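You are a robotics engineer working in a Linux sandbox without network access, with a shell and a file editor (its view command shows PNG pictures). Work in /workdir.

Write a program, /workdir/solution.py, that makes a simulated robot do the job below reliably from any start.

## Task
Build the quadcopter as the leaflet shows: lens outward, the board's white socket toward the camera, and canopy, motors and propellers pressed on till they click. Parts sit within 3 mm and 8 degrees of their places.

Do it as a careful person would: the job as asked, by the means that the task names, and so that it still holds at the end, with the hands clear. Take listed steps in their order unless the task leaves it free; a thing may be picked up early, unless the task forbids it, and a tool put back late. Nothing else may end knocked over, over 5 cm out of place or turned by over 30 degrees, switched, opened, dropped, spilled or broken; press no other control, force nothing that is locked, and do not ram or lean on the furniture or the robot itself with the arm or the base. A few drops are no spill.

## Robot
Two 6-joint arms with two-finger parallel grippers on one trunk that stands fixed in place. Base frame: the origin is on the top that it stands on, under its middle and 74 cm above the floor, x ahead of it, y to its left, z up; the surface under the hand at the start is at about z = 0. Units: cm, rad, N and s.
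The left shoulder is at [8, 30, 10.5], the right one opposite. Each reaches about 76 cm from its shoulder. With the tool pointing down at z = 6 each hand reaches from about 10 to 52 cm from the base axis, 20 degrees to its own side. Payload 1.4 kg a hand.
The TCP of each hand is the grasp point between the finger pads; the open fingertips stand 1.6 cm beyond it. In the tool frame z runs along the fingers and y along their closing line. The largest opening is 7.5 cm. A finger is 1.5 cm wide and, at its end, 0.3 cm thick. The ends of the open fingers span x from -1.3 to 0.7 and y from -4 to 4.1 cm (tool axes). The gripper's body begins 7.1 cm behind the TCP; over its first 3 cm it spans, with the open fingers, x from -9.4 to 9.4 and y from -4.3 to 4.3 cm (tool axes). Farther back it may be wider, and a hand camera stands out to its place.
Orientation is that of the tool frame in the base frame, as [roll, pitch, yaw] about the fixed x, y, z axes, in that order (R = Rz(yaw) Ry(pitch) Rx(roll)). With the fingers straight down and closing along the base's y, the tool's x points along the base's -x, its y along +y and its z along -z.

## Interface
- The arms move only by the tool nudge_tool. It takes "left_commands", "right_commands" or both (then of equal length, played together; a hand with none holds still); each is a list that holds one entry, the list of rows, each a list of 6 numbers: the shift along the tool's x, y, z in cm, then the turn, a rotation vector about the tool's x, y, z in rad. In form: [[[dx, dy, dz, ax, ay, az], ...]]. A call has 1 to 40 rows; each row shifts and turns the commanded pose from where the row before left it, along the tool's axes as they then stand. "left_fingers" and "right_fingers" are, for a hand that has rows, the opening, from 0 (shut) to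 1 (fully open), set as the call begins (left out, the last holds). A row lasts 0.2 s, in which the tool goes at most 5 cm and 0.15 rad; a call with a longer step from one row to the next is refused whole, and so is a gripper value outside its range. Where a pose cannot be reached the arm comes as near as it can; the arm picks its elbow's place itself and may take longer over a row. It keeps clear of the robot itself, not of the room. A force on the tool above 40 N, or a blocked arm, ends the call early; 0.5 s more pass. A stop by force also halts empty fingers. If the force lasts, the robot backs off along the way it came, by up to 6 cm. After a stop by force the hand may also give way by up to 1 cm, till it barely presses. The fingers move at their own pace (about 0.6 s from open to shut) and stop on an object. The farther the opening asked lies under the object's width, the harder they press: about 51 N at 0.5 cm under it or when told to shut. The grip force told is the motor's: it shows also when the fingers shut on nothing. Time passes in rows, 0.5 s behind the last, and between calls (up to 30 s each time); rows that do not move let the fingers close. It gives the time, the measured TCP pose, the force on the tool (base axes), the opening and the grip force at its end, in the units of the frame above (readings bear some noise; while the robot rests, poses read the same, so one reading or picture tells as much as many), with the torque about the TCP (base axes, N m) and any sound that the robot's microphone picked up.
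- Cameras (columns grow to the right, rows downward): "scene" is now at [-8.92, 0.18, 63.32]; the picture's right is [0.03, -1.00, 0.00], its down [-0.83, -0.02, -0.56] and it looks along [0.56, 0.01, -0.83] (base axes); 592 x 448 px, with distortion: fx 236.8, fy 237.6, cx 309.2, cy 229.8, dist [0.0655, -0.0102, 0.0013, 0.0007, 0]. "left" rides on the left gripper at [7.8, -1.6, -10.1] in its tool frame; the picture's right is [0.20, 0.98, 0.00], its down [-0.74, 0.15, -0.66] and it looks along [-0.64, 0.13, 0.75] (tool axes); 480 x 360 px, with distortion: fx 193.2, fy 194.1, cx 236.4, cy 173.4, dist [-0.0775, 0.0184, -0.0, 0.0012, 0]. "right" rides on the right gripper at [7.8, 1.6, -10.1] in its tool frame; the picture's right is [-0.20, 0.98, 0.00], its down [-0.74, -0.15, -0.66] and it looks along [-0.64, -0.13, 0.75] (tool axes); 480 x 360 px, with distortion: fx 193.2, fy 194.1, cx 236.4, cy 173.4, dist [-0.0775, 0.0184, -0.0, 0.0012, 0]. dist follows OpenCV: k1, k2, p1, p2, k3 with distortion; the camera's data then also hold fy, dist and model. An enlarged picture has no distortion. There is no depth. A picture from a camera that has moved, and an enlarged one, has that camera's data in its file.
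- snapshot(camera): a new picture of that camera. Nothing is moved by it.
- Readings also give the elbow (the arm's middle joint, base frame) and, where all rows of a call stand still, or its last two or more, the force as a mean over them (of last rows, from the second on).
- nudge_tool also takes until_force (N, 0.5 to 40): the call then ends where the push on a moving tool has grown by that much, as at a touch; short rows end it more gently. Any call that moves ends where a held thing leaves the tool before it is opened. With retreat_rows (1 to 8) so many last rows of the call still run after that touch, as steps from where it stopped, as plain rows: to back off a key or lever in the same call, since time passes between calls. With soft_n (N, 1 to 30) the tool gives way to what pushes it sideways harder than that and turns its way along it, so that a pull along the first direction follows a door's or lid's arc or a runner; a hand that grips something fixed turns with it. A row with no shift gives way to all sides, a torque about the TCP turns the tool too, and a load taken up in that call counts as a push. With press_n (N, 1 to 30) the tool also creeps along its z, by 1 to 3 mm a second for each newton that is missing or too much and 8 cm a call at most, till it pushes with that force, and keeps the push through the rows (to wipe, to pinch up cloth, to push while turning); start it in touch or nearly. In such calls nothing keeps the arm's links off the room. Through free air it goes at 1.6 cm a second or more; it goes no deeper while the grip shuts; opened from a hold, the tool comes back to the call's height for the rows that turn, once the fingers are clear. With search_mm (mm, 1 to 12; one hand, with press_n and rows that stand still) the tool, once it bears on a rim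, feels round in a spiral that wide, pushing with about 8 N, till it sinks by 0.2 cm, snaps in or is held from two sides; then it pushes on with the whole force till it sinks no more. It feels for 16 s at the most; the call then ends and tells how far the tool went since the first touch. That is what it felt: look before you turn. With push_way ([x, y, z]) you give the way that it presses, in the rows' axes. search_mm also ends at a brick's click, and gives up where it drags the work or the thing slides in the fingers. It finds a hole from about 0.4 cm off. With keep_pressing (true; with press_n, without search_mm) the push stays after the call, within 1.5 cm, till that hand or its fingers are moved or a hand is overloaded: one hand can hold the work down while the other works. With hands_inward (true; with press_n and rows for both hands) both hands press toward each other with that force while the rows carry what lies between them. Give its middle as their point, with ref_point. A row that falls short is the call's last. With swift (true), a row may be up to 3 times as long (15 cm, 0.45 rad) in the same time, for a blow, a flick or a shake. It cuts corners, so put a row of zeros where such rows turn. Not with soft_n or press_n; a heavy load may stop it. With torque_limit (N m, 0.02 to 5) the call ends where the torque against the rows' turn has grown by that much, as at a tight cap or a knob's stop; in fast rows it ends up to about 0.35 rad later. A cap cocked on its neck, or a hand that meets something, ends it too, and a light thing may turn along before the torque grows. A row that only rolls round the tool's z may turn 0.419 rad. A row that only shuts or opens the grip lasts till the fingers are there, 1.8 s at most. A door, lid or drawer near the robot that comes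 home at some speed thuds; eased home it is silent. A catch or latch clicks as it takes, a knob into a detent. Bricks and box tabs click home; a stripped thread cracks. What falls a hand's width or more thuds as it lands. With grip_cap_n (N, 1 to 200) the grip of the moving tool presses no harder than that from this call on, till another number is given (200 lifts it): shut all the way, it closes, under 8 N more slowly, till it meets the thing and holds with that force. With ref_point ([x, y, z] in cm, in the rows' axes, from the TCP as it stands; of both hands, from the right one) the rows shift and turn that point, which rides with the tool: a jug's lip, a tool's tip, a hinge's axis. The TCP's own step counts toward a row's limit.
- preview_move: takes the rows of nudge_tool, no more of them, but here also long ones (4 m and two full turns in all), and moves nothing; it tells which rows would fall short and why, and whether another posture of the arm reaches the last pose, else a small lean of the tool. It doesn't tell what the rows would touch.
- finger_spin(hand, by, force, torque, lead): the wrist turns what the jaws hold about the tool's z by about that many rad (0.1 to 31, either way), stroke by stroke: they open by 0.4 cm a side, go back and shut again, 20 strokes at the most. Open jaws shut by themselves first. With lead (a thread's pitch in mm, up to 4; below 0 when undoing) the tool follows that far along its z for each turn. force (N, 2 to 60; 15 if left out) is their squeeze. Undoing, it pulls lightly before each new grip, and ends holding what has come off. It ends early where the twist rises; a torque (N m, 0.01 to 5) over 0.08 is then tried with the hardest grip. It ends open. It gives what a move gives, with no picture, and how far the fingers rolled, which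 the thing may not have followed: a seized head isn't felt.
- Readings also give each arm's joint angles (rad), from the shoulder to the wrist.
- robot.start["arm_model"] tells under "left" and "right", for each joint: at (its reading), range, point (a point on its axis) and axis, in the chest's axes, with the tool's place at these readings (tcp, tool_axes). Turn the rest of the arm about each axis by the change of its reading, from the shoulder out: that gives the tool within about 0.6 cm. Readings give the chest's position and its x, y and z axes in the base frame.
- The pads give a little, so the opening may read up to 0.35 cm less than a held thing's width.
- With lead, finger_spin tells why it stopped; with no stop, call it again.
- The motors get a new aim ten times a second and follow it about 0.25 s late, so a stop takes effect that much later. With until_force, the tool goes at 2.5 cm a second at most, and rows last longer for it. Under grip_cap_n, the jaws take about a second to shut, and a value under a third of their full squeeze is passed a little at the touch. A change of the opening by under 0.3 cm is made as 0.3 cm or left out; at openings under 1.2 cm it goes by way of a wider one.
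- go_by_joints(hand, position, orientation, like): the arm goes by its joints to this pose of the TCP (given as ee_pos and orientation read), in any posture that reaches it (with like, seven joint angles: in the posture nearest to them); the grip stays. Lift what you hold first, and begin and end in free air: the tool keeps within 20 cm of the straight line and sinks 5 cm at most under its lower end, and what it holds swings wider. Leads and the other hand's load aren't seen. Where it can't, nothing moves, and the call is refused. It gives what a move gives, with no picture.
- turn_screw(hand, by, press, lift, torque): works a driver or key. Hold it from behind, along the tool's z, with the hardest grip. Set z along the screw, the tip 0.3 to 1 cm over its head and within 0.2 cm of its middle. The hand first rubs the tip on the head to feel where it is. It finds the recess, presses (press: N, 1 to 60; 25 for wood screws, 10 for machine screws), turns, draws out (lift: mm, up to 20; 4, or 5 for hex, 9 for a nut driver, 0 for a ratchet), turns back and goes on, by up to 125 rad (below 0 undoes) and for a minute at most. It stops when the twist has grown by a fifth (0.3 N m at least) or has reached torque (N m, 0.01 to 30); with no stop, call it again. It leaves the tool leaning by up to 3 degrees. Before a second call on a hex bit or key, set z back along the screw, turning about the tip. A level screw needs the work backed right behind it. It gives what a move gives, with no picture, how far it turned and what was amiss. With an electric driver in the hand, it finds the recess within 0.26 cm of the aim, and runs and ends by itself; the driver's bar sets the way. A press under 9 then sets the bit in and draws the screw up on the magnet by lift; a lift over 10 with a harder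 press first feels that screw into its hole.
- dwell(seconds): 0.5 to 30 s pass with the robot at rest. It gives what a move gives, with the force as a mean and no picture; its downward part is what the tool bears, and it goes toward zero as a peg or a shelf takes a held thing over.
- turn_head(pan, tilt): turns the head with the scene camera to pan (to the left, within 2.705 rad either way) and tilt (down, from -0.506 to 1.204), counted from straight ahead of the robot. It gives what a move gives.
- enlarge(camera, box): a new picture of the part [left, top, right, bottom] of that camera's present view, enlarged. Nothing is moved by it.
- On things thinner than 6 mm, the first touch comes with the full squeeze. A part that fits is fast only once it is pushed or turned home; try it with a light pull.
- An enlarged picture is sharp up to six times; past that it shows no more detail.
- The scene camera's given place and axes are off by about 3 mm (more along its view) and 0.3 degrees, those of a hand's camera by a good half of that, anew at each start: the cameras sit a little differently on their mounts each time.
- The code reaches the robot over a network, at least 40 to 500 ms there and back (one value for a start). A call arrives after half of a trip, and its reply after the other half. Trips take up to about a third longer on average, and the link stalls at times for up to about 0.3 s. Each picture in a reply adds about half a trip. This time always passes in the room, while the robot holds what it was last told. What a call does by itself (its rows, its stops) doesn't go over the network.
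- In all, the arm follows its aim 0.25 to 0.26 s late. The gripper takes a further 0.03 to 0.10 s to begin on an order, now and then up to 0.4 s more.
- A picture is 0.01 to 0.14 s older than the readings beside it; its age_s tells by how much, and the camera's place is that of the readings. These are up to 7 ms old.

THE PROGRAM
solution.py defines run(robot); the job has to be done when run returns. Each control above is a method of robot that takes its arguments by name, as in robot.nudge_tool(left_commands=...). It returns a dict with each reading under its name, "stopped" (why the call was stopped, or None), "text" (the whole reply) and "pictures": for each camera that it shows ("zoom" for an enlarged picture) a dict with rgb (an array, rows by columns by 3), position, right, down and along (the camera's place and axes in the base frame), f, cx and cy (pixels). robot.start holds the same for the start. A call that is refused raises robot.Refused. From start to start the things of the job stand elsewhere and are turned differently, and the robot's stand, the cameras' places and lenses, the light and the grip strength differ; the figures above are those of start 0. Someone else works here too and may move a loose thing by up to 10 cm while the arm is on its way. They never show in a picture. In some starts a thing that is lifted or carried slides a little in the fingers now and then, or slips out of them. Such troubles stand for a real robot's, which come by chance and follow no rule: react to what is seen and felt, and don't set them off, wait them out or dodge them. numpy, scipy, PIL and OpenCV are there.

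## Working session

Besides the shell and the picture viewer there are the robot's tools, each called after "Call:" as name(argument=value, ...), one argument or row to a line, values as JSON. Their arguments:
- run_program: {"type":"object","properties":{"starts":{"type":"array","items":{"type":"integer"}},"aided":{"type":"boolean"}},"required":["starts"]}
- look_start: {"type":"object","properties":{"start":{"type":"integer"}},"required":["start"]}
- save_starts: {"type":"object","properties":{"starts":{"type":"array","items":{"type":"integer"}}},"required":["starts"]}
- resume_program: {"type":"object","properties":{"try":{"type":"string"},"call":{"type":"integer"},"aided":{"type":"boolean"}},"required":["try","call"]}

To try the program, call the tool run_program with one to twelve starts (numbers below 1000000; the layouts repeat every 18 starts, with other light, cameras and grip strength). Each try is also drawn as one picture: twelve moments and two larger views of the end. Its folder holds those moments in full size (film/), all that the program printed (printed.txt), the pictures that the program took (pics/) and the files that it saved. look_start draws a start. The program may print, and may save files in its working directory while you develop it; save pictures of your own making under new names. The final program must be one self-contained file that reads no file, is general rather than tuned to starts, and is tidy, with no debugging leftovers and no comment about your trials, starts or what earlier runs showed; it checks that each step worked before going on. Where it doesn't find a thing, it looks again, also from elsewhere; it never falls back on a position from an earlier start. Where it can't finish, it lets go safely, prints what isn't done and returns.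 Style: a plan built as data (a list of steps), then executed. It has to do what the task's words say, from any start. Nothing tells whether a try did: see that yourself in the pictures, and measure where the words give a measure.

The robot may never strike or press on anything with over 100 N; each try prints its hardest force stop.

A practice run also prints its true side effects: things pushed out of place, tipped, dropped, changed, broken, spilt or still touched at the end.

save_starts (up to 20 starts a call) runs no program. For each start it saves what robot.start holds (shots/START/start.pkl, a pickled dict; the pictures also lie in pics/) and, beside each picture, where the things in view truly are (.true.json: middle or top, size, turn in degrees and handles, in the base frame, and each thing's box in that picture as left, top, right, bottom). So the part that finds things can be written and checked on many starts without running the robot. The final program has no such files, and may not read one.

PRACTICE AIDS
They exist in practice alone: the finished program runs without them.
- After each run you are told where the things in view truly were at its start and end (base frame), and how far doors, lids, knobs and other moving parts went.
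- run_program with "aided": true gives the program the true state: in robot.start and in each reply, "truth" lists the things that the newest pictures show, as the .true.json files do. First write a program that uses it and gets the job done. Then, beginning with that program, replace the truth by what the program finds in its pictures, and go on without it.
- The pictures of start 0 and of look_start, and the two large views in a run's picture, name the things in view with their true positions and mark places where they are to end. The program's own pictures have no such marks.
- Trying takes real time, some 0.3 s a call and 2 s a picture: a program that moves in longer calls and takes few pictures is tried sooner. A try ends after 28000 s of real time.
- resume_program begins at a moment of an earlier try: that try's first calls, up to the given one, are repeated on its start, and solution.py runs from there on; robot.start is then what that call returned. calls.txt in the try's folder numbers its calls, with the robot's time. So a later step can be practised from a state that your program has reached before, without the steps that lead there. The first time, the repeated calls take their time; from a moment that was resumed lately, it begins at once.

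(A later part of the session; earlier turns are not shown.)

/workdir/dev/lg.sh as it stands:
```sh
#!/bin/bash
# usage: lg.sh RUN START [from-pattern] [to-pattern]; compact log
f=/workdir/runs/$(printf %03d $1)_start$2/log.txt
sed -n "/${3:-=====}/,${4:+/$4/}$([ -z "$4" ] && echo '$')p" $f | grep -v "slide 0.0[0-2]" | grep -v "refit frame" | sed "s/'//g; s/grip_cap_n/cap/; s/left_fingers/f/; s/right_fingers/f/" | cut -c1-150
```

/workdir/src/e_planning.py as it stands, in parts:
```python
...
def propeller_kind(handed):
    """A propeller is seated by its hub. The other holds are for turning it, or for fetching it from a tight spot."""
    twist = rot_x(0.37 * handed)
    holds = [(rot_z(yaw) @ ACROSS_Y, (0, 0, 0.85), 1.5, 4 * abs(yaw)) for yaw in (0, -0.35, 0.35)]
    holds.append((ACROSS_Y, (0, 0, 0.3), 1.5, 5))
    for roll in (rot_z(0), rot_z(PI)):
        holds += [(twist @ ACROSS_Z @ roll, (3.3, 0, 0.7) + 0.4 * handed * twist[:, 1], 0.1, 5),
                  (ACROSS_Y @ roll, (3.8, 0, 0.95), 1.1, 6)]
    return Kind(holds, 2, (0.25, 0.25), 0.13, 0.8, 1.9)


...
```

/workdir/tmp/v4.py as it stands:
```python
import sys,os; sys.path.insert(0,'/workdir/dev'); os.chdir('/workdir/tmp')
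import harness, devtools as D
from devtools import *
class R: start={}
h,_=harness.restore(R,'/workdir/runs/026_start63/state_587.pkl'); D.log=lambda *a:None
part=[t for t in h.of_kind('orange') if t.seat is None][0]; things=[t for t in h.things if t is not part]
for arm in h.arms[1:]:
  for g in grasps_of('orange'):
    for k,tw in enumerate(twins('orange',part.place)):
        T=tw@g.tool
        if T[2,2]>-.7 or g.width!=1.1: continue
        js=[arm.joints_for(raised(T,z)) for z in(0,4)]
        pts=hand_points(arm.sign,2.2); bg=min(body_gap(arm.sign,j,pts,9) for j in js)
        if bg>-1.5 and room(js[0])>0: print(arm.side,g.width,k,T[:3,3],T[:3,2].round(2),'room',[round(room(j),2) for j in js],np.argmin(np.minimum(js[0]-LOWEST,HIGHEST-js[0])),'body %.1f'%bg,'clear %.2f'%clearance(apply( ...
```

```bash
cd /workdir; dev/lg.sh 34 63 | grep -v "^guess\|^room\|^slide\|^miss\|^preview" | cut -c1-120 | head -40
```

```text
===== rear left propeller step 14 call 587 wall 0
MOVE right False 1.04 0.68 10.86 1.50
MOVE right False 13.03 11.36 13.59 1.50
MOVE right False 10.97 12.64 15.56 1.50
MOVE right False 25.03 24.64 17.14 1.50
MOVE right False 22.97 24.64 17.82 1.50
MOVE right True 30.72 30.00 20.96 1.50
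610 t831 R2 {cap: 200, f: 0.41} -> [9.86 -4.30 10.21] F-0 -0 0 w3.05 g0  
615 t835 R8  -> [12.42 -20.90 6.65] F0 0 0 w3.05 g0  {right hand out of reach, approached as far as the arm can: "row 8 
  #1 recognise orange m0.93 n0 [-0.00 -0.23 0.10] [-0.10 -0.55 0.65]
617 t837 R3  -> [12.39 -20.94 6.14] F-0 -1 0 w3.05 g0  {right hand out of reach, approached as far as the arm can: "row 
Trouble the right arm fell short 
618 t839 R2 {cap: 200, f: 0.51} -> [12.42 -20.96 6.13] F-0 0 1 w3.86 g0  
619 t840 R3  -> [12.38 -21.05 9.96] F-1 -0 -1 w3.86 g0  
621 t845 R15  -> [25.41 -30.11 32.88] F-1 0 -0 w3.86 g0  
  #2 survey res(35.2,16.6,0.6) fra(17.1,1.7,2.0) pla(25.3,-25.9,0.7) ora(12.8,-21.9,0.6) blu(24.5,-27.3,1.4)
MOVE left True 18.97 18.00 24.40 1.10
MOVE right True 12.97 12.00 28.29 1.10
637 t860 R14 {f: 1.0} -> [14.90 -21.61 12.53] F-0 1 1 w7.45 g0  
  #3 recognise orange m0.92 n0 [0.16 -0.05 0.08] [0.42 0.93 0.50]
MOVE right False 11.66 12.00 16.44 1.50
MOVE right False 6.38 6.00 16.88 1.50
Trouble no orange is within reach 
648 t870 R14  -> [25.57 -29.85 32.57] F-1 -0 -1 w7.45 g0  
  #4 survey res(35.2,16.6,0.6) fra(17.1,1.7,2.0) pla(25.3,-25.9,0.7) ora(12.7,-21.9,0.6) blu(24.5,-27.3,1.4)
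656 t881 R14 {f: 1.0} -> [14.95 -21.53 12.57] F0 -0 1 w7.45 g0  
  #5 recognise orange m0.94 n0 [0.23 -0.02 0.10] [0.51 0.88 0.43]
Trouble no orange is within reach 
659 t886 R14  -> [25.73 -29.86 32.62] F-0 -0 -2 w7.45 g0  
  #6 survey res(35.2,16.6,0.6) fra(17.1,1.7,2.0) pla(25.3,-25.9,0.7) ora(12.8,-21.9,0.6) blu(24.5,-27.3,1.4)
667 t897 R14 {f: 1.0} -> [14.75 -21.49 12.49] F-1 0 -0 w7.45 g0  
  #7 recognise orange m0.94 n0 [0.14 -0.08 0.07] [0.26 0.95 0.42]
Trouble no orange is within reach 
670 t902 R14  -> [25.58 -29.92 32.66] F-1 0 -2 w7.45 g0  
  #8 survey res(35.2,16.6,0.6) fra(17.1,1.7,2.0) pla(25.3,-25.9,0.7) ora(12.7,-21.9,0.6) blu(24.5,-27.3,1.4)
678 t913 R14 {f: 1.0} -> [14.86 -21.54 12.52] F-0 0 -0 w7.45 g0  
  #9 recognise orange m0.92 n0 [0.18 -0.07 0.08] [0.20 0.85 0.48]
Trouble no orange is within reach 
681 t918 R14  -> [25.49 -30.07 32.57] F0 1 -1 w7.45 g0  
  #10 survey res(35.2,16.6,0.6) fra(17.1,1.7,2.0) pla(25.3,-25.9,0.7) ora(12.8,-21.9,0.6) blu(24.5,-27.3,1.4)
```

```bash
cd /workdir; sed -i 's/(ACROSS_Y @ roll, (3.8, 0, 0.95), 1.1, 6)/(twist @ ACROSS_Y @ roll, (3.5, 0, 0.7) + 0.35 * twist[:, 2], 1.25, 6)/' src/e_planning.py; sed -i 's/g.width!=1.1/g.width!=1.25/' tmp/v4.py; python3 tmp/v4.py
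```

```text
right 1.25 0 [ 13.148 -18.91    1.857] [-0.32  0.48 -0.82] room [0.46, 0.34] 2 body -1.3 clear -0.09 2.1 inf
right 1.25 0 [ 13.163 -18.81    1.899] [-0.33  0.39 -0.86] room [0.5, 0.34] 2 body -0.7 clear -0.07 2.1 inf
right 1.25 0 [ 13.174 -18.705   1.932] [-0.34  0.29 -0.89] room [0.52, 0.33] 3 body -0.7 clear -0.05 2.0 inf
right 1.25 0 [ 13.181 -18.598   1.954] [-0.35  0.19 -0.92] room [0.5, 0.32] 3 body -0.2 clear -0.03 1.9 inf
right 1.25 0 [ 13.184 -18.488   1.965] [-0.35  0.08 -0.93] room [0.48, 0.29] 3 body 0.2 clear 0.01 1.9 inf
right 1.25 0 [ 13.183 -18.378   1.966] [-0.35 -0.02 -0.94] room [0.45, 0.26] 3 body 0.6 clear 0.03 1.9 inf
right 1.25 0 [ 13.178 -18.269   1.956] [-0.35 -0.13 -0.93] room [0.41, 0.23] 3 body 1.1 clear -0.00 1.9 inf
right 1.25 0 [ 13.169 -18.161   1.935] [-0.34 -0.23 -0.91] room [0.37, 0.2] 3 body 1.2 clear -0.03 2.1 inf
right 1.25 0 [ 13.156 -18.057   1.904] [-0.33 -0.33 -0.88] room [0.33, 0.16] 3 body 1.2 clear -0.05 2.4 inf
right 1.25 0 [ 13.139 -17.956   1.863] [-0.32 -0.43 -0.85] room [0.28, 0.12] 3 body 1.2 clear -0.06 2.7 inf
right 1.25 0 [ 13.119 -17.861   1.812] [-0.3  -0.52 -0.8 ] room [0.24, 0.08] 3 body 1.2 clear -0.07 3.0 inf
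right 1.25 0 [ 13.095 -17.772   1.752] [-0.28 -0.6  -0.75] room [0.19, 0.04] 3 body 1.1 clear -0.26 3.4 inf
right 1.25 0 [ 13.183 -18.548   1.96 ] [-0.35  0.08 -0.93] room [0.05, 0.05] 5 body -1.0 clear 0.01 3.1 inf
right 1.25 0 [ 13.177 -18.657   1.943] [-0.35  0.19 -0.92] room [0.16, 0.16] 5 body -1.2 clear -0.02 2.5 inf
```

```bash
cd /workdir; sed -i 's/(twist @ ACROSS_Y @ roll, (3.5, 0, 0.7) + 0.35 \* twist\[:, 2\], 1.25, 6)/(rot_x(0.24 * handed) @ ACROSS_Y @ roll, (3.6, -0.07 * handed, 1.04), 1.2, 6)/' src/e_planning.py; sed -i 's/g.width!=1.25/g.width!=1.2/' tmp/v4.py; python3 tmp/v4.py
```

```text
right 1.2 0 [ 12.994 -18.5     2.005] [-0.23  0.19 -0.96] room [0.54, 0.37] 2 body -1.4 clear 0.11 1.0 13.0
right 1.2 0 [ 12.995 -18.391   2.016] [-0.23  0.08 -0.97] room [0.53, 0.35] 3 body -1.0 clear 0.15 1.0 11.0
right 1.2 0 [ 12.994 -18.281   2.017] [-0.23 -0.02 -0.97] room [0.5, 0.32] 3 body -0.6 clear 0.17 1.0 9.2
right 1.2 0 [ 12.99  -18.172   2.007] [-0.23 -0.12 -0.97] room [0.46, 0.28] 3 body -0.2 clear 0.14 1.0 7.4
right 1.2 0 [ 12.983 -18.064   1.985] [-0.22 -0.23 -0.95] room [0.42, 0.24] 3 body 0.3 clear 0.11 1.0 5.9
right 1.2 0 [ 12.974 -17.959   1.953] [-0.21 -0.33 -0.92] room [0.37, 0.2] 3 body 0.8 clear 0.09 1.2 inf
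right 1.2 0 [ 12.963 -17.859   1.91 ] [-0.2  -0.42 -0.88] room [0.33, 0.16] 3 body 1.1 clear 0.07 1.5 inf
right 1.2 0 [ 12.949 -17.763   1.857] [-0.19 -0.52 -0.83] room [0.28, 0.12] 3 body 1.1 clear -0.04 1.9 inf
right 1.2 0 [ 12.933 -17.674   1.795] [-0.18 -0.6  -0.78] room [0.22, 0.07] 3 body 1.1 clear -0.20 2.3 inf
right 1.2 0 [ 12.915 -17.592   1.724] [-0.16 -0.68 -0.71] room [0.17, 0.03] 3 body 1.1 clear -1.02 2.7 inf
```

```bash
cd /workdir && ls && ls src dev && wc -l src/*.py && cat dev/rs.sh && cat dev/stub.py && ls -d runs/* 2>/dev/null | tail -5
```

```text
dev
mont.py
pics
runs
shots
solution.py
src
start0
tmp
dev:
__pycache__
an1.py
build.py
collect.py
devtools.py
ed.py
exp1.py
exp2.py
exp3.py
exp4.py
harness.py
kin.py
lg.sh
lib0.py
models0.py
none.py
plan_test.py
rect.py
rematch.py
rs.sh
sf.py
show.py
st.sh
stat.py
stub.py
survey_test.py

src:
a_geometry.py
b_shapes.py
c_fitting.py
d_arms.py
e_planning.py
f_survey.py
g_bench.py
h_hands.py
i_job.py
  180 src/a_geometry.py
  121 src/b_shapes.py
  217 src/c_fitting.py
  227 src/d_arms.py
  332 src/e_planning.py
  206 src/f_survey.py
  239 src/g_bench.py
  285 src/h_hands.py
  117 src/i_job.py
 1924 total
#!/bin/bash
# usage: rs.sh RUN_DIR CALL [last]
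cat > /workdir/solution.py <<X
import os; os.environ['OMP_NUM_THREADS']=os.environ['OPENBLAS_NUM_THREADS']='1'
import sys; sys.path.insert(0,'/workdir/dev')
def run(robot):
    import harness; harness.go(robot,'/workdir/runs/$1/state_$2.pkl',${3:-99})
X
ls /workdir/runs/$1/state_$2.pkl
import os; os.environ['OMP_NUM_THREADS']=os.environ['OPENBLAS_NUM_THREADS']='1'
import sys; sys.path.insert(0,'/workdir/dev')
def run(robot):
    import harness; harness.go(robot)
runs/030_start58
runs/031_start63
runs/032_start63
runs/033_start63
runs/034_start63
```

```bash
cd /workdir && cat src/e_planning.py
```

```text
# ---------------------------------------------------------------- things, and ways to take and move them

class Thing:
    """Something on the bench. A part that is built in has a seat: its pose in the frame."""

    def __init__(self, kind, place, shape=None):
        self.kind, self.place, self.shape, self.seat = kind, place, shape or SHAPES[kind], None

    @property
    def middle(self):
        return apply(self.place, self.shape.middle)

    @property
    def body(self):
        return self.shape, self.place


# holds: the tool's turn in the part, the point between the pads, the part's width there, and a cost.
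# turns: how many turns about z leave the part the same. foot: half the size of what goes into the seat.
# Heights over the seat: proud, where it rests before it clicks; mouth, where it meets the rim; clear, where it is free.
Kind = namedtuple("Kind", "holds turns foot proud mouth clear")
ACROSS_X, ACROSS_Y, ACROSS_Z = down(PI / 2), down(0), rot_x(PI / 2)


def propeller_kind(handed):
    """A propeller is seated by its hub. The other holds are for turning it, or for fetching it from a tight spot."""
    twist = rot_x(0.37 * handed)
    holds = [(rot_z(yaw) @ ACROSS_Y, (0, 0, 0.85), 1.5, 4 * abs(yaw)) for yaw in (0, -0.35, 0.35)]
    holds.append((ACROSS_Y, (0, 0, 0.3), 1.5, 5))
    for roll in (rot_z(0), rot_z(PI)):
        holds += [(twist @ ACROSS_Z @ roll, (3.3, 0, 0.7) + 0.4 * handed * twist[:, 1], 0.1, 5),
                  (rot_x(0.24 * handed) @ ACROSS_Y @ roll, (3.6, -0.07 * handed, 1.04), 1.2, 6)]
    return Kind(holds, 2, (0.25, 0.25), 0.13, 0.8, 1.9)


KINDS = {
    "battery": Kind([(ACROSS_X, (0, -0.4, 1.15), 2.5, 0), (ACROSS_Y, (0, 0, 1.3), 5.5, 3)],
                    2, (1.25, 2.75), 0, 0.5, 3.0),
    "board": Kind([(ACROSS_X, (0, 0, 1.0), 1.78, 0), (ACROSS_Y, (0, 0, 1.0), 1.58, 0.2)], 1, (1.85, 1.85), 0, 0.55, 1.7),
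    "canopy": Kind([(ACROSS_X, (0, 0, 1.3), 5.0, 0)], 4, (2.2, 2.2), 0.13, 0.38, 2.3),
    "camera": Kind([(ACROSS_X, (0, 0, 1.75), 1.9, 0), (ACROSS_X, (0, 0, 1.3), 1.9, 0.5), (ACROSS_Y, (0, -0.5, 1.5), 2.6, 9)],
                   1, (0.95, 0.8), 0, 0.82, 1.9),
    "motor": Kind([(ACROSS_Y, (0, 0, 1.8), 1.8, 0), (ACROSS_Y, (0, 0, 1.2), 1.8, 0.3), (ACROSS_Z, (0, 0, 1.5), 3.0, 3)],
                  24, (0.7, 0.7), 0.13, 0.84, 2.0),
    "orange": propeller_kind(1), "blue": propeller_kind(-1)}
PROPELLERS = ("orange", "blue")
PAD = np.array([0.03, 0, 1.05])  # the middle of the pads' round ends, in the tool's axes
HOVER, GAP_TO_TAKE, GAP_TO_LEAVE = 4.0, 0.5, 0.35

Grasp = namedtuple("Grasp", "tool width cost")
Move = namedtuple("Move", "cost arm grasp start end rest")  # the part's poses when taken, let go and at rest


@lru_cache(maxsize=None)
def grasps_of(kind):
    return [Grasp(pose(point, turn @ rot_z(roll) @ rot_y(lean)) @ pose(-PAD), width, cost)
            for turn, point, width, cost in KINDS[kind].holds
            for roll in ((0, PI) if KINDS[kind].turns == 1 or turn is ACROSS_Z else (0,))
            for lean in np.radians(np.arange(-180, 180, 6))]


def twins(kind, place):
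    turns = KINDS[kind].turns
    return [place @ pose(turn=rot_z(2 * PI * k / turns)) for k in range(turns)]


def lattice(xs, ys, zs, pitch):
    axes = [np.linspace(a, b, int((b - a) / pitch) + 2) for a, b in (xs, ys, zs)]
    points = np.stack(np.meshgrid(*axes), -1).reshape(-1, 3)
    return points[((points == points.min(0)) | (points == points.max(0))).any(1)]


@lru_cache(maxsize=64)
def hand_points(sign, opening):
    """Points all over a hand, in the tool's axes."""
    cuts = np.array(FINGER_CUTS)[::-1]
    levels = np.r_[np.arange(1.6, -1.5, -0.3), np.arange(-2, -6.1, -1.0)]
    front, rear, pad, back = (np.interp(levels, cuts[:, 0], column) for column in cuts.T[1:])
    fingers = [np.c_[front + share * (rear - front), s * (opening / 2 + y), levels]
               for s in (-1, 1) for y in (pad, back) for share in (0, 0.5, 1)]
    return np.vstack(fingers + [lattice((-9.4, 0.7), both(4.3), (-10.1, -7.1), 1.6),
                                lattice((-8, -0.8), both(3.6), (-27, -10.1), 4),
                                lattice((6.5, 10.2), (-1.6 * sign - 2, -1.6 * sign + 2), (-13, -9.3), 2)])


def distance_to(points, things, enough):
    ranges = cdist(np.reshape([thing.middle for thing in things], (-1, 3)), points)
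    for thing, far in zip(things, ranges):
        if (near := far < thing.shape.radius + enough).any():
            enough = thing.shape.distance(apply(inv(thing.place), points[near]), enough)
    return enough


def clearance(points, things, enough):
    """How near points come to the bench or a thing on it, if nearer than enough."""
    return distance_to(points, things, min(enough, float(points[:, 2].min())))


def lean_of(tool):
    return PI - tilt_of(tool)


def levelled(turn):
    """A part's attitude, set right so that the axis that is nearest to upright stands upright."""
    axis = np.argmax(np.abs(turn[2]))
    return turn_onto(turn[:, axis] * np.sign(turn[2, axis]), UP) @ turn


def laid(shape, turn, x, y):
    """The pose of a shape that lies on the bench with its middle over x, y."""
    corners = (shape.corners - shape.middle) @ turn.T
    return pose((x, y, -corners[:, 2].min()), turn) @ pose(-shape.middle)


def grounded(part, place, things):
    """A part's pose, raised or lowered onto what it lies on: a single camera is unsure of heights."""
    points = apply(place, part.shape.corners)
    above, lift = points.mean(0) + 1000 * UP, -points[:, 2].min()
    for thing in things:
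        if thing.kind in ("frame", "plank", "rest") or thing.seat is not None:
            depth = thing.shape.cast(apply(inv(thing.place), above), unit(points - above) @ thing.place[:3, :3])[0]
            lift = max(lift, (np.linalg.norm(points - above, axis=1) - depth).max())
    return raised(place, lift)


def is_upright(place):
    return tilt_of(place) < 0.7


def fence(things):
    """Walls round the things on the bench: the hands keep inside them, as nothing is known of what lies beyond."""
    middles = np.array([thing.middle for thing in things])
    far = max(thing.middle[0] + (7 if thing.kind == "leaflet" else 12) for thing in things)
    right, left = min(middles[:, 1].min() - 15, -43), max(middles[:, 1].max() + 15, 43)
    xs, ys = (-40, 110), both(110)
    return Shape([Solid(box(x, y, (0, 90)), "wall") for x, y in (((far, 110), ys), (xs, (-110, right)), (xs, (left, 110)))])


def lifted(arm, joints, height, inward):
    """Joints for the same tool turn at a height at least, and as much nearer to the shoulder as that needs."""
    tool, wanted = arm.tool_at(joints), np.clip(room(joints) - 0.01, 0.04, 0.08)
    home = np.r_[(shoulder(arm.sign) - apply(tool, -HAND))[:2], 0]
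    ways = np.minimum(np.r_[np.arange(inward, inward + 30, 1.5), -2, -4, -6, -9], max(norm(home) - 14, 0))
    options = [arm.joints_for(pose(way * unit(home) + max(height - tool[2, 3], 0) * UP) @ tool) for way in ways]
    best = max(options, key=lambda option: min(room(option), wanted))
    return np.clip(best, LOWEST + wanted, HIGHEST - wanted)


def routes(arm, end, things, pace):
    """Tracks of joints through free air, for the hand and what it holds, the lowest first."""
    points = hand_points(arm.sign, round(arm.width, 1))
    if arm.load:
        points = np.vstack([points, apply(arm.grip, arm.load.shape.outer)])
    things = [thing for thing in things if thing is not arm.load]

    def free(joints):
        cloud = apply(arm.tool_at(joints), points)
        return min(distance_to(cloud, things, 2.0), cloud[:, 2].min() - 1.8, body_gap(arm.sign, joints, points, 2) + 0.7)

    start, tried = arm.joints, set()
    first, last = free(start) - 0.2, free(end) - 0.2
    for margin, inward, height in itertools.product((1.7, 0.7), (0, 6, 14, -6), (0, 7, 9.5, 13, 18, 26)):
        marks = [start, lifted(arm, start, height, inward), lifted(arm, end, height, inward), end]
        legs, key = list(zip(marks, marks[1:])), (margin, *np.round(marks, 2).ravel())
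        if key not in tried and all(free(joints) > min(needed, margin) for leg, needed in zip(legs, (first, margin, last))
                                    for joints in arm.arc(*leg, 1.2)):
            yield [joints for a, b in legs if norm(a - b) > 1e-4 for joints in arm.arc(a, b, pace)] or [end]
        tried.add(key)


def reach_cost(arm, tool, lean_price, rolled=False):
    """What speaks against working at a pose as far as the arm alone goes; infinite where it cannot."""
    if tool[2, 2] > -0.45 or not rolled and (tool[2, 2] > -0.7 or abs(tool[2, 1]) > 0.5):
        return np.inf
    if min(arm.sign * tool[1, 3], arm.sign * apply(tool, -HAND)[1]) < -19:  # the other arm is parked there
        return np.inf
    if any(norm((tool - other)[:3, 3]) < 2 and norm((tool - other)[:3, :3]) < 0.25 for other in arm.declined):
        return np.inf
    spare = min(room(arm.joints_for(tool)), room(arm.joints_for(raised(tool, HOVER))) + 0.03)
    if spare < 0.05:
        return np.inf
    return (lean_price * lean_of(tool) ** 2 + (0 if rolled else 12) * tool[2, 1] ** 2 + 6 * max(0.25 - spare, 0)
            + norm(tool[:2, 3] - shoulder(arm.sign)[:2]) / 50)


def crowding_cost(arm, tool, width, gap, things, wanted, least=0.1):
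    """What speaks against a pose as far as the things round the hand go; infinite where one is nearer than least."""
    shut, opened = (hand_points(arm.sign, round(min(w, 7.5), 1)) for w in (width, width + 2 * gap))
    tips = np.tile(shut[:, 2] > -1.5, 5)
    points = np.vstack([apply(tool, shut)] + [apply(raised(tool, height), opened) for height in (0, 1, 2.2, HOVER)])
    far = clearance(points[~tips], things, 1.5)
    near = clearance(points[tips], things, wanted) if far > 0.3 + 2 * least else -np.inf
    if near <= least:
        return np.inf
    body = min(body_gap(arm.sign, arm.joints_for(raised(tool, height)), opened, 2.5) for height in (0, HOVER))
    return 3 * (1 - near / wanted) + 2 * (1.5 - far) + 0.7 * (2.5 - body) ** 2 if body > least - 1.6 else np.inf


def cheapest(options, further_cost, limit=np.inf, enough=8):
    """The best of some (cost, ...) once a further cost, dear to work out, is added; None if there is none."""
    best = None
    for option in sorted(options, key=cost_of):
        if option[0] >= limit or not enough:
            break
        total = option[0] + further_cost(*option[1:])
        enough -= total < np.inf
        if total < limit:
            limit, best = total, (total, *option[1:])
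    return best


def cost_of(option):
    return option[0] if option else np.inf


class Planner:
    """Finds the next move that brings a part nearer to its seat: into it, or to a free spot."""

    def __init__(self, arms, part, seat, things, failed=()):
        self.arms, self.part, self.seat, self.failed = arms, part, seat, failed
        self.things = [thing for thing in things if thing is not part]
        self.grasps, self.prospects = grasps_of(part.kind), {}
        self.is_propeller = part.kind in PROPELLERS
        self.seatings = [(found[0] + self.grasp_cost(arm, grasp), arm, grasp, found[1])
                         for arm in arms for grasp in self.grasps if lean_of(grasp.tool) < 0.6 and grasp.cost < 5
                         if (found := self.best_twin(arm, grasp, seat, GAP_TO_LEAVE, 0.3, 8.0))]

    def next_move(self):
        place = self.part.place
        if not is_upright(place):
            return self.set_down(place, turning=True) or self.set_down(place)
        move = self.direct(place)
        return self.set_down(place, limit=cost_of(move) - 2.5) or move

    def grasp_cost(self, arm, grasp):
        """A grasp costs more the more it is like those that have failed."""
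        gaps = [norm(step_between(move.grasp.tool, grasp.tool)[3:]) for move in self.failed if move.arm is arm]
        return grasp.cost + sum(0.5 + 1.5 * np.exp(-(gap / 0.2) ** 2) for gap in gaps)

    def best_twin(self, arm, grasp, place, gap, wanted, lean_price):
        def crowding(twin):
            return crowding_cost(arm, twin @ grasp.tool, grasp.width, gap, self.things, wanted)

        return cheapest([(reach_cost(arm, twin @ grasp.tool, lean_price), twin)
                         for twin in twins(self.part.kind, place)], crowding)

    def taking(self, arm, grasp, place):
        return self.best_twin(arm, grasp, place, GAP_TO_TAKE, 0.8, 1.0)

    def direct(self, place):
        best = cheapest(self.seatings, lambda arm, grasp, seat: cost_of(self.taking(arm, grasp, place)), enough=30)
        if not best:
            return None
        cost, arm, grasp, seat = best
        return Move(cost, arm, grasp, self.taking(arm, grasp, place)[1], seat, None)

    def spots(self):
        """Free places on the bench between the arms, the roomiest and nearest first."""
        radius = np.linalg.norm(self.part.shape.corners[:, :2], axis=1).max()
        rated = []
        for x, y in itertools.product(np.arange(14, 46, 2.0), np.arange(-34, 35, 2.0)):
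            free = distance_to(np.array([[x, y, 0.5], [x, y, 1.4]]), self.things, radius + 5) - radius
            way = norm(self.part.middle[:2] - (x, y)) + norm(self.seat[:2, 3] - (x, y))
            rated.append((way / 40 + 0.5 * (5 - free) if free > 1.5 else np.inf, x, y))
        chosen = []
        for cost, x, y in sorted(rated):
            if cost < np.inf and all(np.hypot(x - a, y - b) > 5 for _, a, b in chosen):
                chosen.append((cost, x, y))
        return chosen

    def attitudes(self, grasp, start, turning):
        """(cost, attitude when let go, attitude at rest). A part that is let go at a slant settles on its face."""
        turn = levelled(start[:3, :3])
        if not turning:
            return [(0.0, turn, turn)]
        axis, angle, slants = turn @ grasp.tool[:3, 1], PI / 2, (0.1, 0.2, 0.3, 0.4)
        if self.is_propeller and turn[2, 2] < -0.5:  # is stood on the tip of a blade, and topples
            angle, slants = PI, (1.33, 1.43)
        elif self.is_propeller:  # is turned about its blades, by a roll of the hand
            axis, slants = turn[:, 0], (0.25, 0.35, 0.45)
        senses = [s for s in (-1, 1) if (rot(s * angle * axis) @ turn)[2, 2] > turn[2, 2] + 0.5]
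        options = [(12 * (slant ** 2 - slants[0] ** 2), rot(s * (angle - slant) * axis) @ turn, rot(s * angle * axis) @ turn)
                   for s in senses for slant in slants]
        return [o for o in options if (o[1] @ grasp.tool[:3, :3])[2, 2] < (-0.45 if self.is_propeller else -0.7)]

    def takings(self, place, turning):
        grasps = [grasp for grasp in self.grasps if not turning or self.is_propeller or abs(grasp.tool[2, 1]) < 0.5]
        return sorted(((found[0] + self.grasp_cost(arm, grasp) + slant_cost, arm, grasp, found[1], turn, rest)
                       for arm in self.arms for grasp in grasps if (found := self.taking(arm, grasp, place))
                       for slant_cost, turn, rest in self.attitudes(grasp, found[1], turning)), key=cost_of)

    def prospect(self, rest):
        """What the next move from a pose of rest would cost."""
        key = min(tuple(twin.round(1).ravel()) for twin in twins(self.part.kind, rest))
        if key not in self.prospects:
            self.prospects[key] = (cost_of(self.direct(rest)) if is_upright(rest)
                                   else min(map(cost_of, self.takings(rest, True)), default=np.inf))
        return self.prospects[key]

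    def set_down(self, place, turning=False, limit=np.inf):
        """The best move to a free spot, with or without a quarter turn toward upright, if it costs under limit."""
        def landing(arm, grasp, start, end, rest):
            cost = crowding_cost(arm, end @ grasp.tool, grasp.width, GAP_TO_LEAVE, self.things, 0.5)
            return cost if cost == np.inf else cost + min(self.prospect(rest), 20 if turning else np.inf)

        if limit < 7:
            return None
        takings, rolled, best, finds = self.takings(place, turning), turning and self.is_propeller, None, 0
        takings = [option for arm in self.arms for option in [o for o in takings if o[1] is arm][:8]]
        for spot_cost, x, y in self.spots():
            options = []
            for (cost, arm, grasp, start, turn, rest), yaw in itertools.product(takings, np.arange(12) * PI / 6):
                end = raised(laid(self.part.shape, rot_z(yaw) @ turn, x, y), 0.3 * rolled)
                options.append((cost + spot_cost + reach_cost(arm, end @ grasp.tool, 1.0, rolled),
                                arm, grasp, start, end, laid(self.part.shape, rot_z(yaw) @ rest, x, y)))
            if found := cheapest(options, landing, limit):
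                best, limit = Move(*found), found[0]
            finds += limit < 22 + takings[0][0] if takings else 5
            if finds == 5:
                break
        return best

    def put_away(self, arm):
        """The best move to a free spot for the part as an arm holds it now."""
        def landing(end):
            return crowding_cost(arm, end @ grasp.tool, grasp.width, GAP_TO_LEAVE, self.things, 0.5, -0.5)

        grasp, turn = Grasp(inv(arm.grip), arm.held_width, 0), levelled((arm.tool @ arm.grip)[:3, :3])
        ends = [(cost, laid(self.part.shape, rot_z(yaw) @ turn, x, y))
                for cost, x, y in self.spots() for yaw in np.arange(12) * PI / 6]
        best = cheapest([(cost + reach_cost(arm, end @ grasp.tool, 1.0), end) for cost, end in ends], landing)
        return best and Move(best[0], arm, grasp, self.part.place, best[1], best[1])
```

```bash
cd /workdir && cat src/g_bench.py src/i_job.py
```

```text
# ---------------------------------------------------------------- what the robot knows of the bench

class Bench:
    """The things on the bench as last seen, and the ways to look at them."""

    def __init__(self, robot, stock):
        self.robot, self.stock = robot, stock
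        self.arms = [Arm(robot, side, robot.start["pictures"][side]) for side in SIDES]
        self.lens = robot.start["pictures"]["scene"]
        self.scene_camera = Picture(self.lens).pose
        self.things, self.frame = [], None

    def of_kind(self, kind):
        return [thing for thing in self.things if thing.kind == kind]

    def missing(self):
        return [kind for kind, count in self.stock.items() if len(self.of_kind(kind)) < count]

    def near(self, thing):
        """What may hide a part of a thing."""
        return [other for other in self.things if other is not thing and other.kind in SEEN
                and norm(other.middle - thing.middle) < other.shape.radius + thing.shape.radius + 3]

    def others(self, thing):
        return [other.body for other in self.near(thing)]

    def put_frame(self, place):
        self.frame.place = place
        for thing in self.things:
            if thing.seat is not None:
                thing.place = place @ thing.seat

    def agreed_way(self, arm, end, pace, then=()):
        """A way through free air to some joints that the robot agrees to: it keeps a margin of its own to its body."""
        tracks = itertools.islice(routes(arm, end, self.things, pace), 4)
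        return next((track for track in tracks if arm.would_follow([*track, *then])), None)

    def go(self, arm, end, pace, **options):
        track = self.agreed_way(arm, end, pace) or next(routes(arm, end, self.things, pace), None)
        if not track:
            raise Trouble(f"there is no free way for the {arm.side} arm")
        arm.follow(track, **options)

    def park(self, arm):
        if np.abs(arm.joints - PARKED).max() > 0.1:
            self.go(arm, PARKED, 4.5)

    def make_way_for(self, arm):
        self.park(self.arms[arm is self.arms[0]])

    def can_reach(self, arm, tool):
        """Tells whether the robot would come down to a pose."""
        self.make_way_for(arm)
        above = raised(tool, HOVER)
        if self.agreed_way(arm, arm.joints_for(above), 4.5, arm.line(above, raised(tool, -0.3), 1.5)):
            return True
        arm.declined.append(tool)
        return False

    def travel(self, arm, tool, **options):
        self.make_way_for(arm)
        self.go(arm, arm.joints_for(tool), 3.0 if arm.load else 4.5, **options)
        if arm.load:
            arm.load.place = arm.tool @ arm.grip

    def hover_over(self, arm, point, height, roll, lean):
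        """Takes an open hand high over a point, or as near to that as it gets."""
        self.make_way_for(arm)
        azimuth, hand = np.arctan2(*(point[:2] - shoulder(arm.sign)[:2])[::-1]), hand_points(arm.sign, 7.5)
        for inward, rise, twist in itertools.product((0, 4, 8), (0, 5, 10), (0, 0.7, -0.7)):
            turn = down(azimuth + roll + twist) @ rot_y(lean)
            view = lifted(arm, arm.joints_for(pose(point + 3 * turn[:, 0] + height * UP, turn)), height + rise, inward)
            if min(clearance(apply(arm.tool_at(view), hand), self.things, 2) - 1.5, body_gap(arm.sign, view, hand, 1)) > 0:
                if track := self.agreed_way(arm, view, 4.5):
                    return arm.follow(track, opening=7.5)
        raise Trouble(f"there is no room for the {arm.side} hand to look")

    # the whole bench

    def scene_view(self, boxes):
        return stitched([self.robot.enlarge(camera="scene", box=part)["pictures"]["zoom"] for part in boxes])

    def overview(self):
        corners = raw_pixels(self.lens, self.scene_camera, [(x, y, 0) for x in (-4, 27, 58) for y in (-52, 0, 52)])
        return balanced(self.scene_view(tile_boxes(self.lens, corners, 4)))

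    def frame_view(self):
        return Picture(self.scene_view([zoom_box(self.lens, self.scene_camera, self.frame.middle, 28)]))

    @staticmethod
    def hand_overview(arm):
        boxes = tile_boxes(arm.lens, [(3, 3), np.array(arm.lens["rgb"].shape[1::-1]) - 3], 2)
        return balanced(stitched([arm.enlarged(part) for part in boxes]), [arm.fingers])

    def note_frame(self, picture, rise=0.02):
        """Looks for the frame, with what is built into it, in a picture. Tells whether it is there."""
        riders = [(thing.shape, thing.seat) for thing in self.things if thing.seat is not None]
        known = [thing for thing in self.things if thing is not self.frame and thing.seat is None]
        for sighting in sightings_of(picture, "frame", 1, known, riders, rise):
            if not self.frame:
                self.frame = Thing("frame", sighting.pose)
                self.things.append(self.frame)
            shift, turn = sighting.pose[:2, 3] - self.frame.place[:2, 3], yaw_of(inv(self.frame.place) @ sighting.pose)
            mistaken = norm(shift) < 0.7 and abs(wrap(turn - PI)) < 0.04  # its two ends are much alike
            self.put_frame(sighting.pose @ pose(turn=rot_z(PI * mistaken)))
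            return True
        return False

    def note_parts(self, picture, rise=0.02):
        for kind in sorted(self.missing(), key=lambda k: LOOKS[k].paint == "grey"):  # other parts have grey on them too
            count = self.stock[kind] - len(self.of_kind(kind))
            for sighting in sightings_of(picture, kind, count, self.things, (), rise):
                part = Thing(kind, sighting.pose)
                part.place = grounded(part, part.place, self.things)
                self.things.append(part)

    def note_furniture(self, picture):
        if not self.of_kind("leaflet") and (leaflet := leaflet_in(picture)) is not None:
            self.things.append(Thing("leaflet", leaflet))
        known = [thing for thing in self.things if thing.kind != "plank"]
        for plank in sightings_of(picture, "plank", 1, known):
            self.things = known + [Thing("plank", plank.pose)]
        if not self.frame and not self.of_kind("rest"):
            for board in sightings_of(picture, "board", 1, self.things):
                if (rest := rest_under(picture, board.pose)) is not None:
                    self.things.append(Thing("rest", rest))

    def look_over(self):
        """Finds anew, with the scene camera, all that is not built in."""
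        for arm in self.arms:
            self.park(arm)
        picture = self.overview()
        self.things = [t for t in self.things if t.seat is not None or t.kind not in ("fence", *KINDS)]
        self.note_furniture(picture)
        seen = self.note_frame(picture)
        self.note_parts(picture)
        self.things.append(Thing("fence", pose(), fence(self.things)))
        log('survey', picture, self.things)
        if not seen and not any(self.note_frame(view, 0.5) for view in self.tour()):
            raise Trouble("the frame is not to be seen")

    def tour(self):
        """Pictures of the bench from the hands' cameras, beginning with what the arms hide from the scene camera."""
        for (x, y), arm, roll in itertools.product(((22, 30), (22, 8), (40, 10), (38, 34)), self.arms, (1.2, -1.2)):
            try:
                self.hover_over(arm, np.array([x, arm.sign * y, 0.0]), 15, roll, 0)
            except Trouble:
                continue
            yield self.hand_overview(arm)

    def look_for_missing(self):
        views = self.tour()
        while self.missing() and (view := next(views, None)):
            self.note_parts(view, 0.3)
            log('survey', view, self.things)

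    # single things

    def find(self, arm, thing, span, doubt):
        """Fits a thing that lies within span of where it is thought to be."""
        others, shape = self.others(thing), thing.shape
        wide = arm.look(thing.middle, 2 * (shape.radius + span))
        start, _ = slide_onto(wide, shape, thing.place, span, others)
        fit = fit_edges([wide], shape, start, doubt, others, (18, 9, 4), thing.place)
        log('find', thing.kind, fit, thing.place, wide, shape, others)
        if fit.match < 0.55 or fit.seen < 30:
            raise Trouble(f"the {thing.kind} is not where it was")
        return fit.pose

    def find_frame(self, arm):
        self.put_frame(self.find(arm, self.frame, 1.5, np.array([1, 1, 0.4, 0.02, 0.02, 0.05])))

    def recognise(self, arm, part):
        """Finds out afresh how a loose part under a hand lies."""
        floor = part.place[2, 3] - laid(part.shape, levelled(part.place[:3, :3]), 0, 0)[2, 3]
        best = Sighting(0.4, None)
        for span in (0.8, 3.0):
            picture = arm.look(part.middle, 2 * (part.shape.radius + span) + 2.4)
            sighting = Patch(picture, part.kind, picture.project(part.middle), self.near(part), (), floor, span).best(0.3)
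            log('recognise', part.kind, Fit(part.place if sighting.pose is None else sighting.pose, sighting.score, 0, 0), part.place, picture, part.shape, self.others(part))
            if sighting.score > best.score + 0.1 * (best.pose is not None):
                best = sighting
            if best.score > 0.5:
                break
        if best.pose is None:
            raise Trouble(f"the {part.kind} is not where it was")
        return min(twins(part.kind, best.pose), key=lambda twin: norm(step_between(part.place, twin)[3:]))

    def inspect(self, part):
        arm = self.arms[int(part.middle[1] < 0)]
        self.hover_over(arm, part.middle, 7, 0, 0)
        part.place = grounded(part, self.recognise(arm, part), self.near(part))

    def refit(self, picture, thing, doubt, reaches=(12, 6, 3)):
        others = self.others(thing)
        fit = fit_edges([picture], thing.shape, thing.place, doubt, others, reaches)
        log('refit', thing.kind, fit, thing.place, picture, thing.shape, others)
        if fit.match < 0.4 or fit.seen < 30:
            raise Trouble(f"the {thing.kind} is not where it should be")
        return fit.pose

    def touch_up(self, picture, thing, doubt):
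        """A better pose for a thing that has just been seen well, or else the old one."""
        others = self.others(thing)
        start, _ = slide_onto(picture, thing.shape, thing.place, 0.5, others)
        fit = fit_edges([picture], thing.shape, start, doubt, others, (10, 5, 3), thing.place)
        log('touch', thing.kind, fit, thing.place, picture, thing.shape, others)
        if fit.match < 0.25:
            raise Trouble(f"the {thing.kind} is no longer where it was")
        return fit.pose if fit.match > 0.4 and norm(fit.pose[:3, 3] - thing.place[:3, 3]) < 0.7 else thing.place

    # the arms' errors

    @staticmethod
    def find_mount(arm):
        """Learns how a hand's camera sits from its picture of the fingers."""
        picture, shape = arm.look(apply(arm.tool, (0, 0, -0.5)), 9), finger_shape(round(arm.width, 2), "black", 6)
        picture.hidden = []
        fit = fit_edges([picture], shape, arm.tool, np.array([0.2] * 3 + [0.003] * 3))
        log('fingers', arm.side, fit, arm.tool, picture, shape, [])
        if fit.match > 0.3:
            arm.mount = inv(fit.pose) @ picture.pose

    def calibrate(self, side):
        """Learns the errors of an arm's readings from three views of the frame, which has to stay put meanwhile."""
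        arm, true = self.arms[list(SIDES).index(side)], self.frame.place
        arm.errors, arm.doubt, arm.mount = np.zeros(9), FIRST_DOUBT.copy(), MOUNTS[side]
        for k, view in enumerate(((13, 0, 0), (9, 1.1, 0.15), (9, -1.1, -0.15))):
            self.hover_over(arm, true[:3, 3], *view)
            if k == 0:
                self.find_mount(arm)
            seen = self.find(arm, self.frame, 4.5 if k == 0 else 2.5, np.array([3, 3, 2, 0.08, 0.08, 0.1]))
            arm.learn(seen, true, [0.12, 0.12, 0.08, 0.005, 0.005, 0.008])
            log('errors', np.degrees(arm.errors[:6]), arm.errors[6:])
        self.park(arm)
        now = self.refit(self.frame_view(), self.frame, np.array([1, 1, 0.02, 0.001, 0.001, 0.1]), (8, 4, 3))
        moved = step_between(true, now)
        if norm(moved[:2]) > 0.25 or abs(moved[5]) > 0.025:
            raise Trouble("the frame has been moved")
# ---------------------------------------------------------------- the job

Step = namedtuple("Step", "name action arguments")
ATTEMPTS = 8


class Job(Hands):
    """The kinds of step that the plan is made of."""

    def __init__(self, robot, stock):
        super().__init__(robot, stock)
        self.failed = []  # the moves of the present step that did not come off

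    def built_in(self, kind, place):
        return [part for part in self.of_kind(kind) if part.seat is not None and norm(part.seat[:2, 3] - place[:2]) < 1]

    def next_move(self, kind, seat):
        loose = [part for part in self.of_kind(kind) if part.seat is None]
        loose.sort(key=lambda p: (not is_upright(p.place), norm(p.middle - seat[:3, 3])))
        for look_closer, part in itertools.product((False, True), loose):
            if look_closer:
                self.inspect(part)
            for _ in range(20):
                if not (move := Planner(self.arms, part, seat, self.things, self.failed).next_move()):
                    break
                log('MOVE', move.arm.side, move.rest is not None, np.degrees(lean_of(move.start @ move.grasp.tool)), np.degrees(lean_of(move.end @ move.grasp.tool)), move.cost, move.grasp.width)
                if all(self.can_reach(move.arm, place @ move.grasp.tool) for place in (move.start, move.end)):
                    return part, move
        raise Trouble(f"no {kind} is within reach" if loose else f"no {kind} is to be seen")

    def build(self, kind, place, base=None):
        """Builds a part in at a place in the frame, or squarely on the base part that sits there."""
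        place, yaw = np.array(place, float), 0.0
        for part in self.built_in(base, place):
            place[:2], yaw = part.seat[:2, 3], 0 if base == "motor" else yaw_of(part.seat)
        for _ in range(12):
            if self.built_in(kind, place):
                return
            part, move = self.next_move(kind, self.frame.place @ pose(place, rot_z(yaw)))
            self.failed.append(move)
            if self.reach_for(move, part):
                self.take(move, part)
                if move.rest is None:
                    self.build_in(move)
                else:
                    self.set_down(move)
                self.failed.pop()
        if not self.built_in(kind, place):
            raise Trouble(f"no way was found to get the {kind} to its place")

    def check_all(self):
        """With the hands clear: the quadcopter is there, with the parts that hold the others down in their places."""
        for arm in self.arms:
            self.park(arm)
        if not self.note_frame(self.overview()):
            raise Trouble("the quadcopter is not to be seen")
        picture = self.frame_view()
        log('survey', picture, self.things)
        for kind in ("canopy", *PROPELLERS):
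            for part in self.of_kind(kind):
                self.refit(picture, part, np.array([0.2, 0.2, 0.02, 0.01, 0.01, 0.1]), (10, 5, 3))

    def start_afresh(self):
        self.free_hands()
        self.look_over()
        if all(arm.errors.any() for arm in self.arms):
            self.look_for_missing()

    def see_through(self, step):
        """Does a step, starting afresh after each trouble. Tells whether it got done."""
        self.failed = []
        for arm in self.arms:
            arm.declined = []
        for attempt in range(ATTEMPTS):
            try:
                if attempt:
                    self.start_afresh()
                step.action(self, *step.arguments)
                return True
            except (Trouble, self.robot.Refused, ValueError, LookupError, cv2.error) as trouble:
                print(f"{step.name}: {trouble}")
                log('Trouble', trouble, '' if isinstance(trouble, Trouble) else __import__('traceback').format_exc())
        return False

    def give_up(self):
        for tidy in (self.free_hands, *(partial(self.park, arm) for arm in self.arms)):
            try:
                tidy()
            except Trouble as trouble:
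                print(f"while clearing away: {trouble}")


# The corners of the frame as seen with its nose ahead, and the colour of the propeller on each.
ROTORS = [("front right", -CUP, -CUP, "orange"), ("front left", CUP, -CUP, "blue"),
          ("rear left", CUP, CUP, "orange"), ("rear right", -CUP, CUP, "blue")]
PLAN = [
    Step("look over the bench", Job.look_over, ()),
    *(Step(f"calibrate the {side} arm", Job.calibrate, (side,)) for side in SIDES),
    Step("look for hidden parts", Job.look_for_missing, ()),
    Step("battery into its tray", Job.build, ("battery", (0, 0, DECK))),
    Step("board onto the posts, socket to the nose", Job.build, ("board", (0, 0, 3.43))),
    Step("canopy over the board", Job.build, ("canopy", (0, 0, 3.2), "board")),
    Step("camera into its pocket, lens outward", Job.build, ("camera", (0, POCKET, DECK))),
    *(Step(f"{name} motor", Job.build, ("motor", (x, y, 1.6))) for name, x, y, _ in ROTORS),
    *(Step(f"{name} propeller", Job.build, (colour, (x, y, 3.8), "motor")) for name, x, y, colour in ROTORS),
    Step("check the whole, hands clear", Job.check_all, ())]


def run(robot):
    job = Job(robot, Counter(step.arguments[0] for step in PLAN if step.action is Job.build))
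    for index, step in enumerate(PLAN):
        log('=====', step.name, job)
        if not job.see_through(step):
            job.give_up()
            print("Not done:", "; ".join(step.name for step in PLAN[index:]))
            return
    print("The quadcopter is built.")
```

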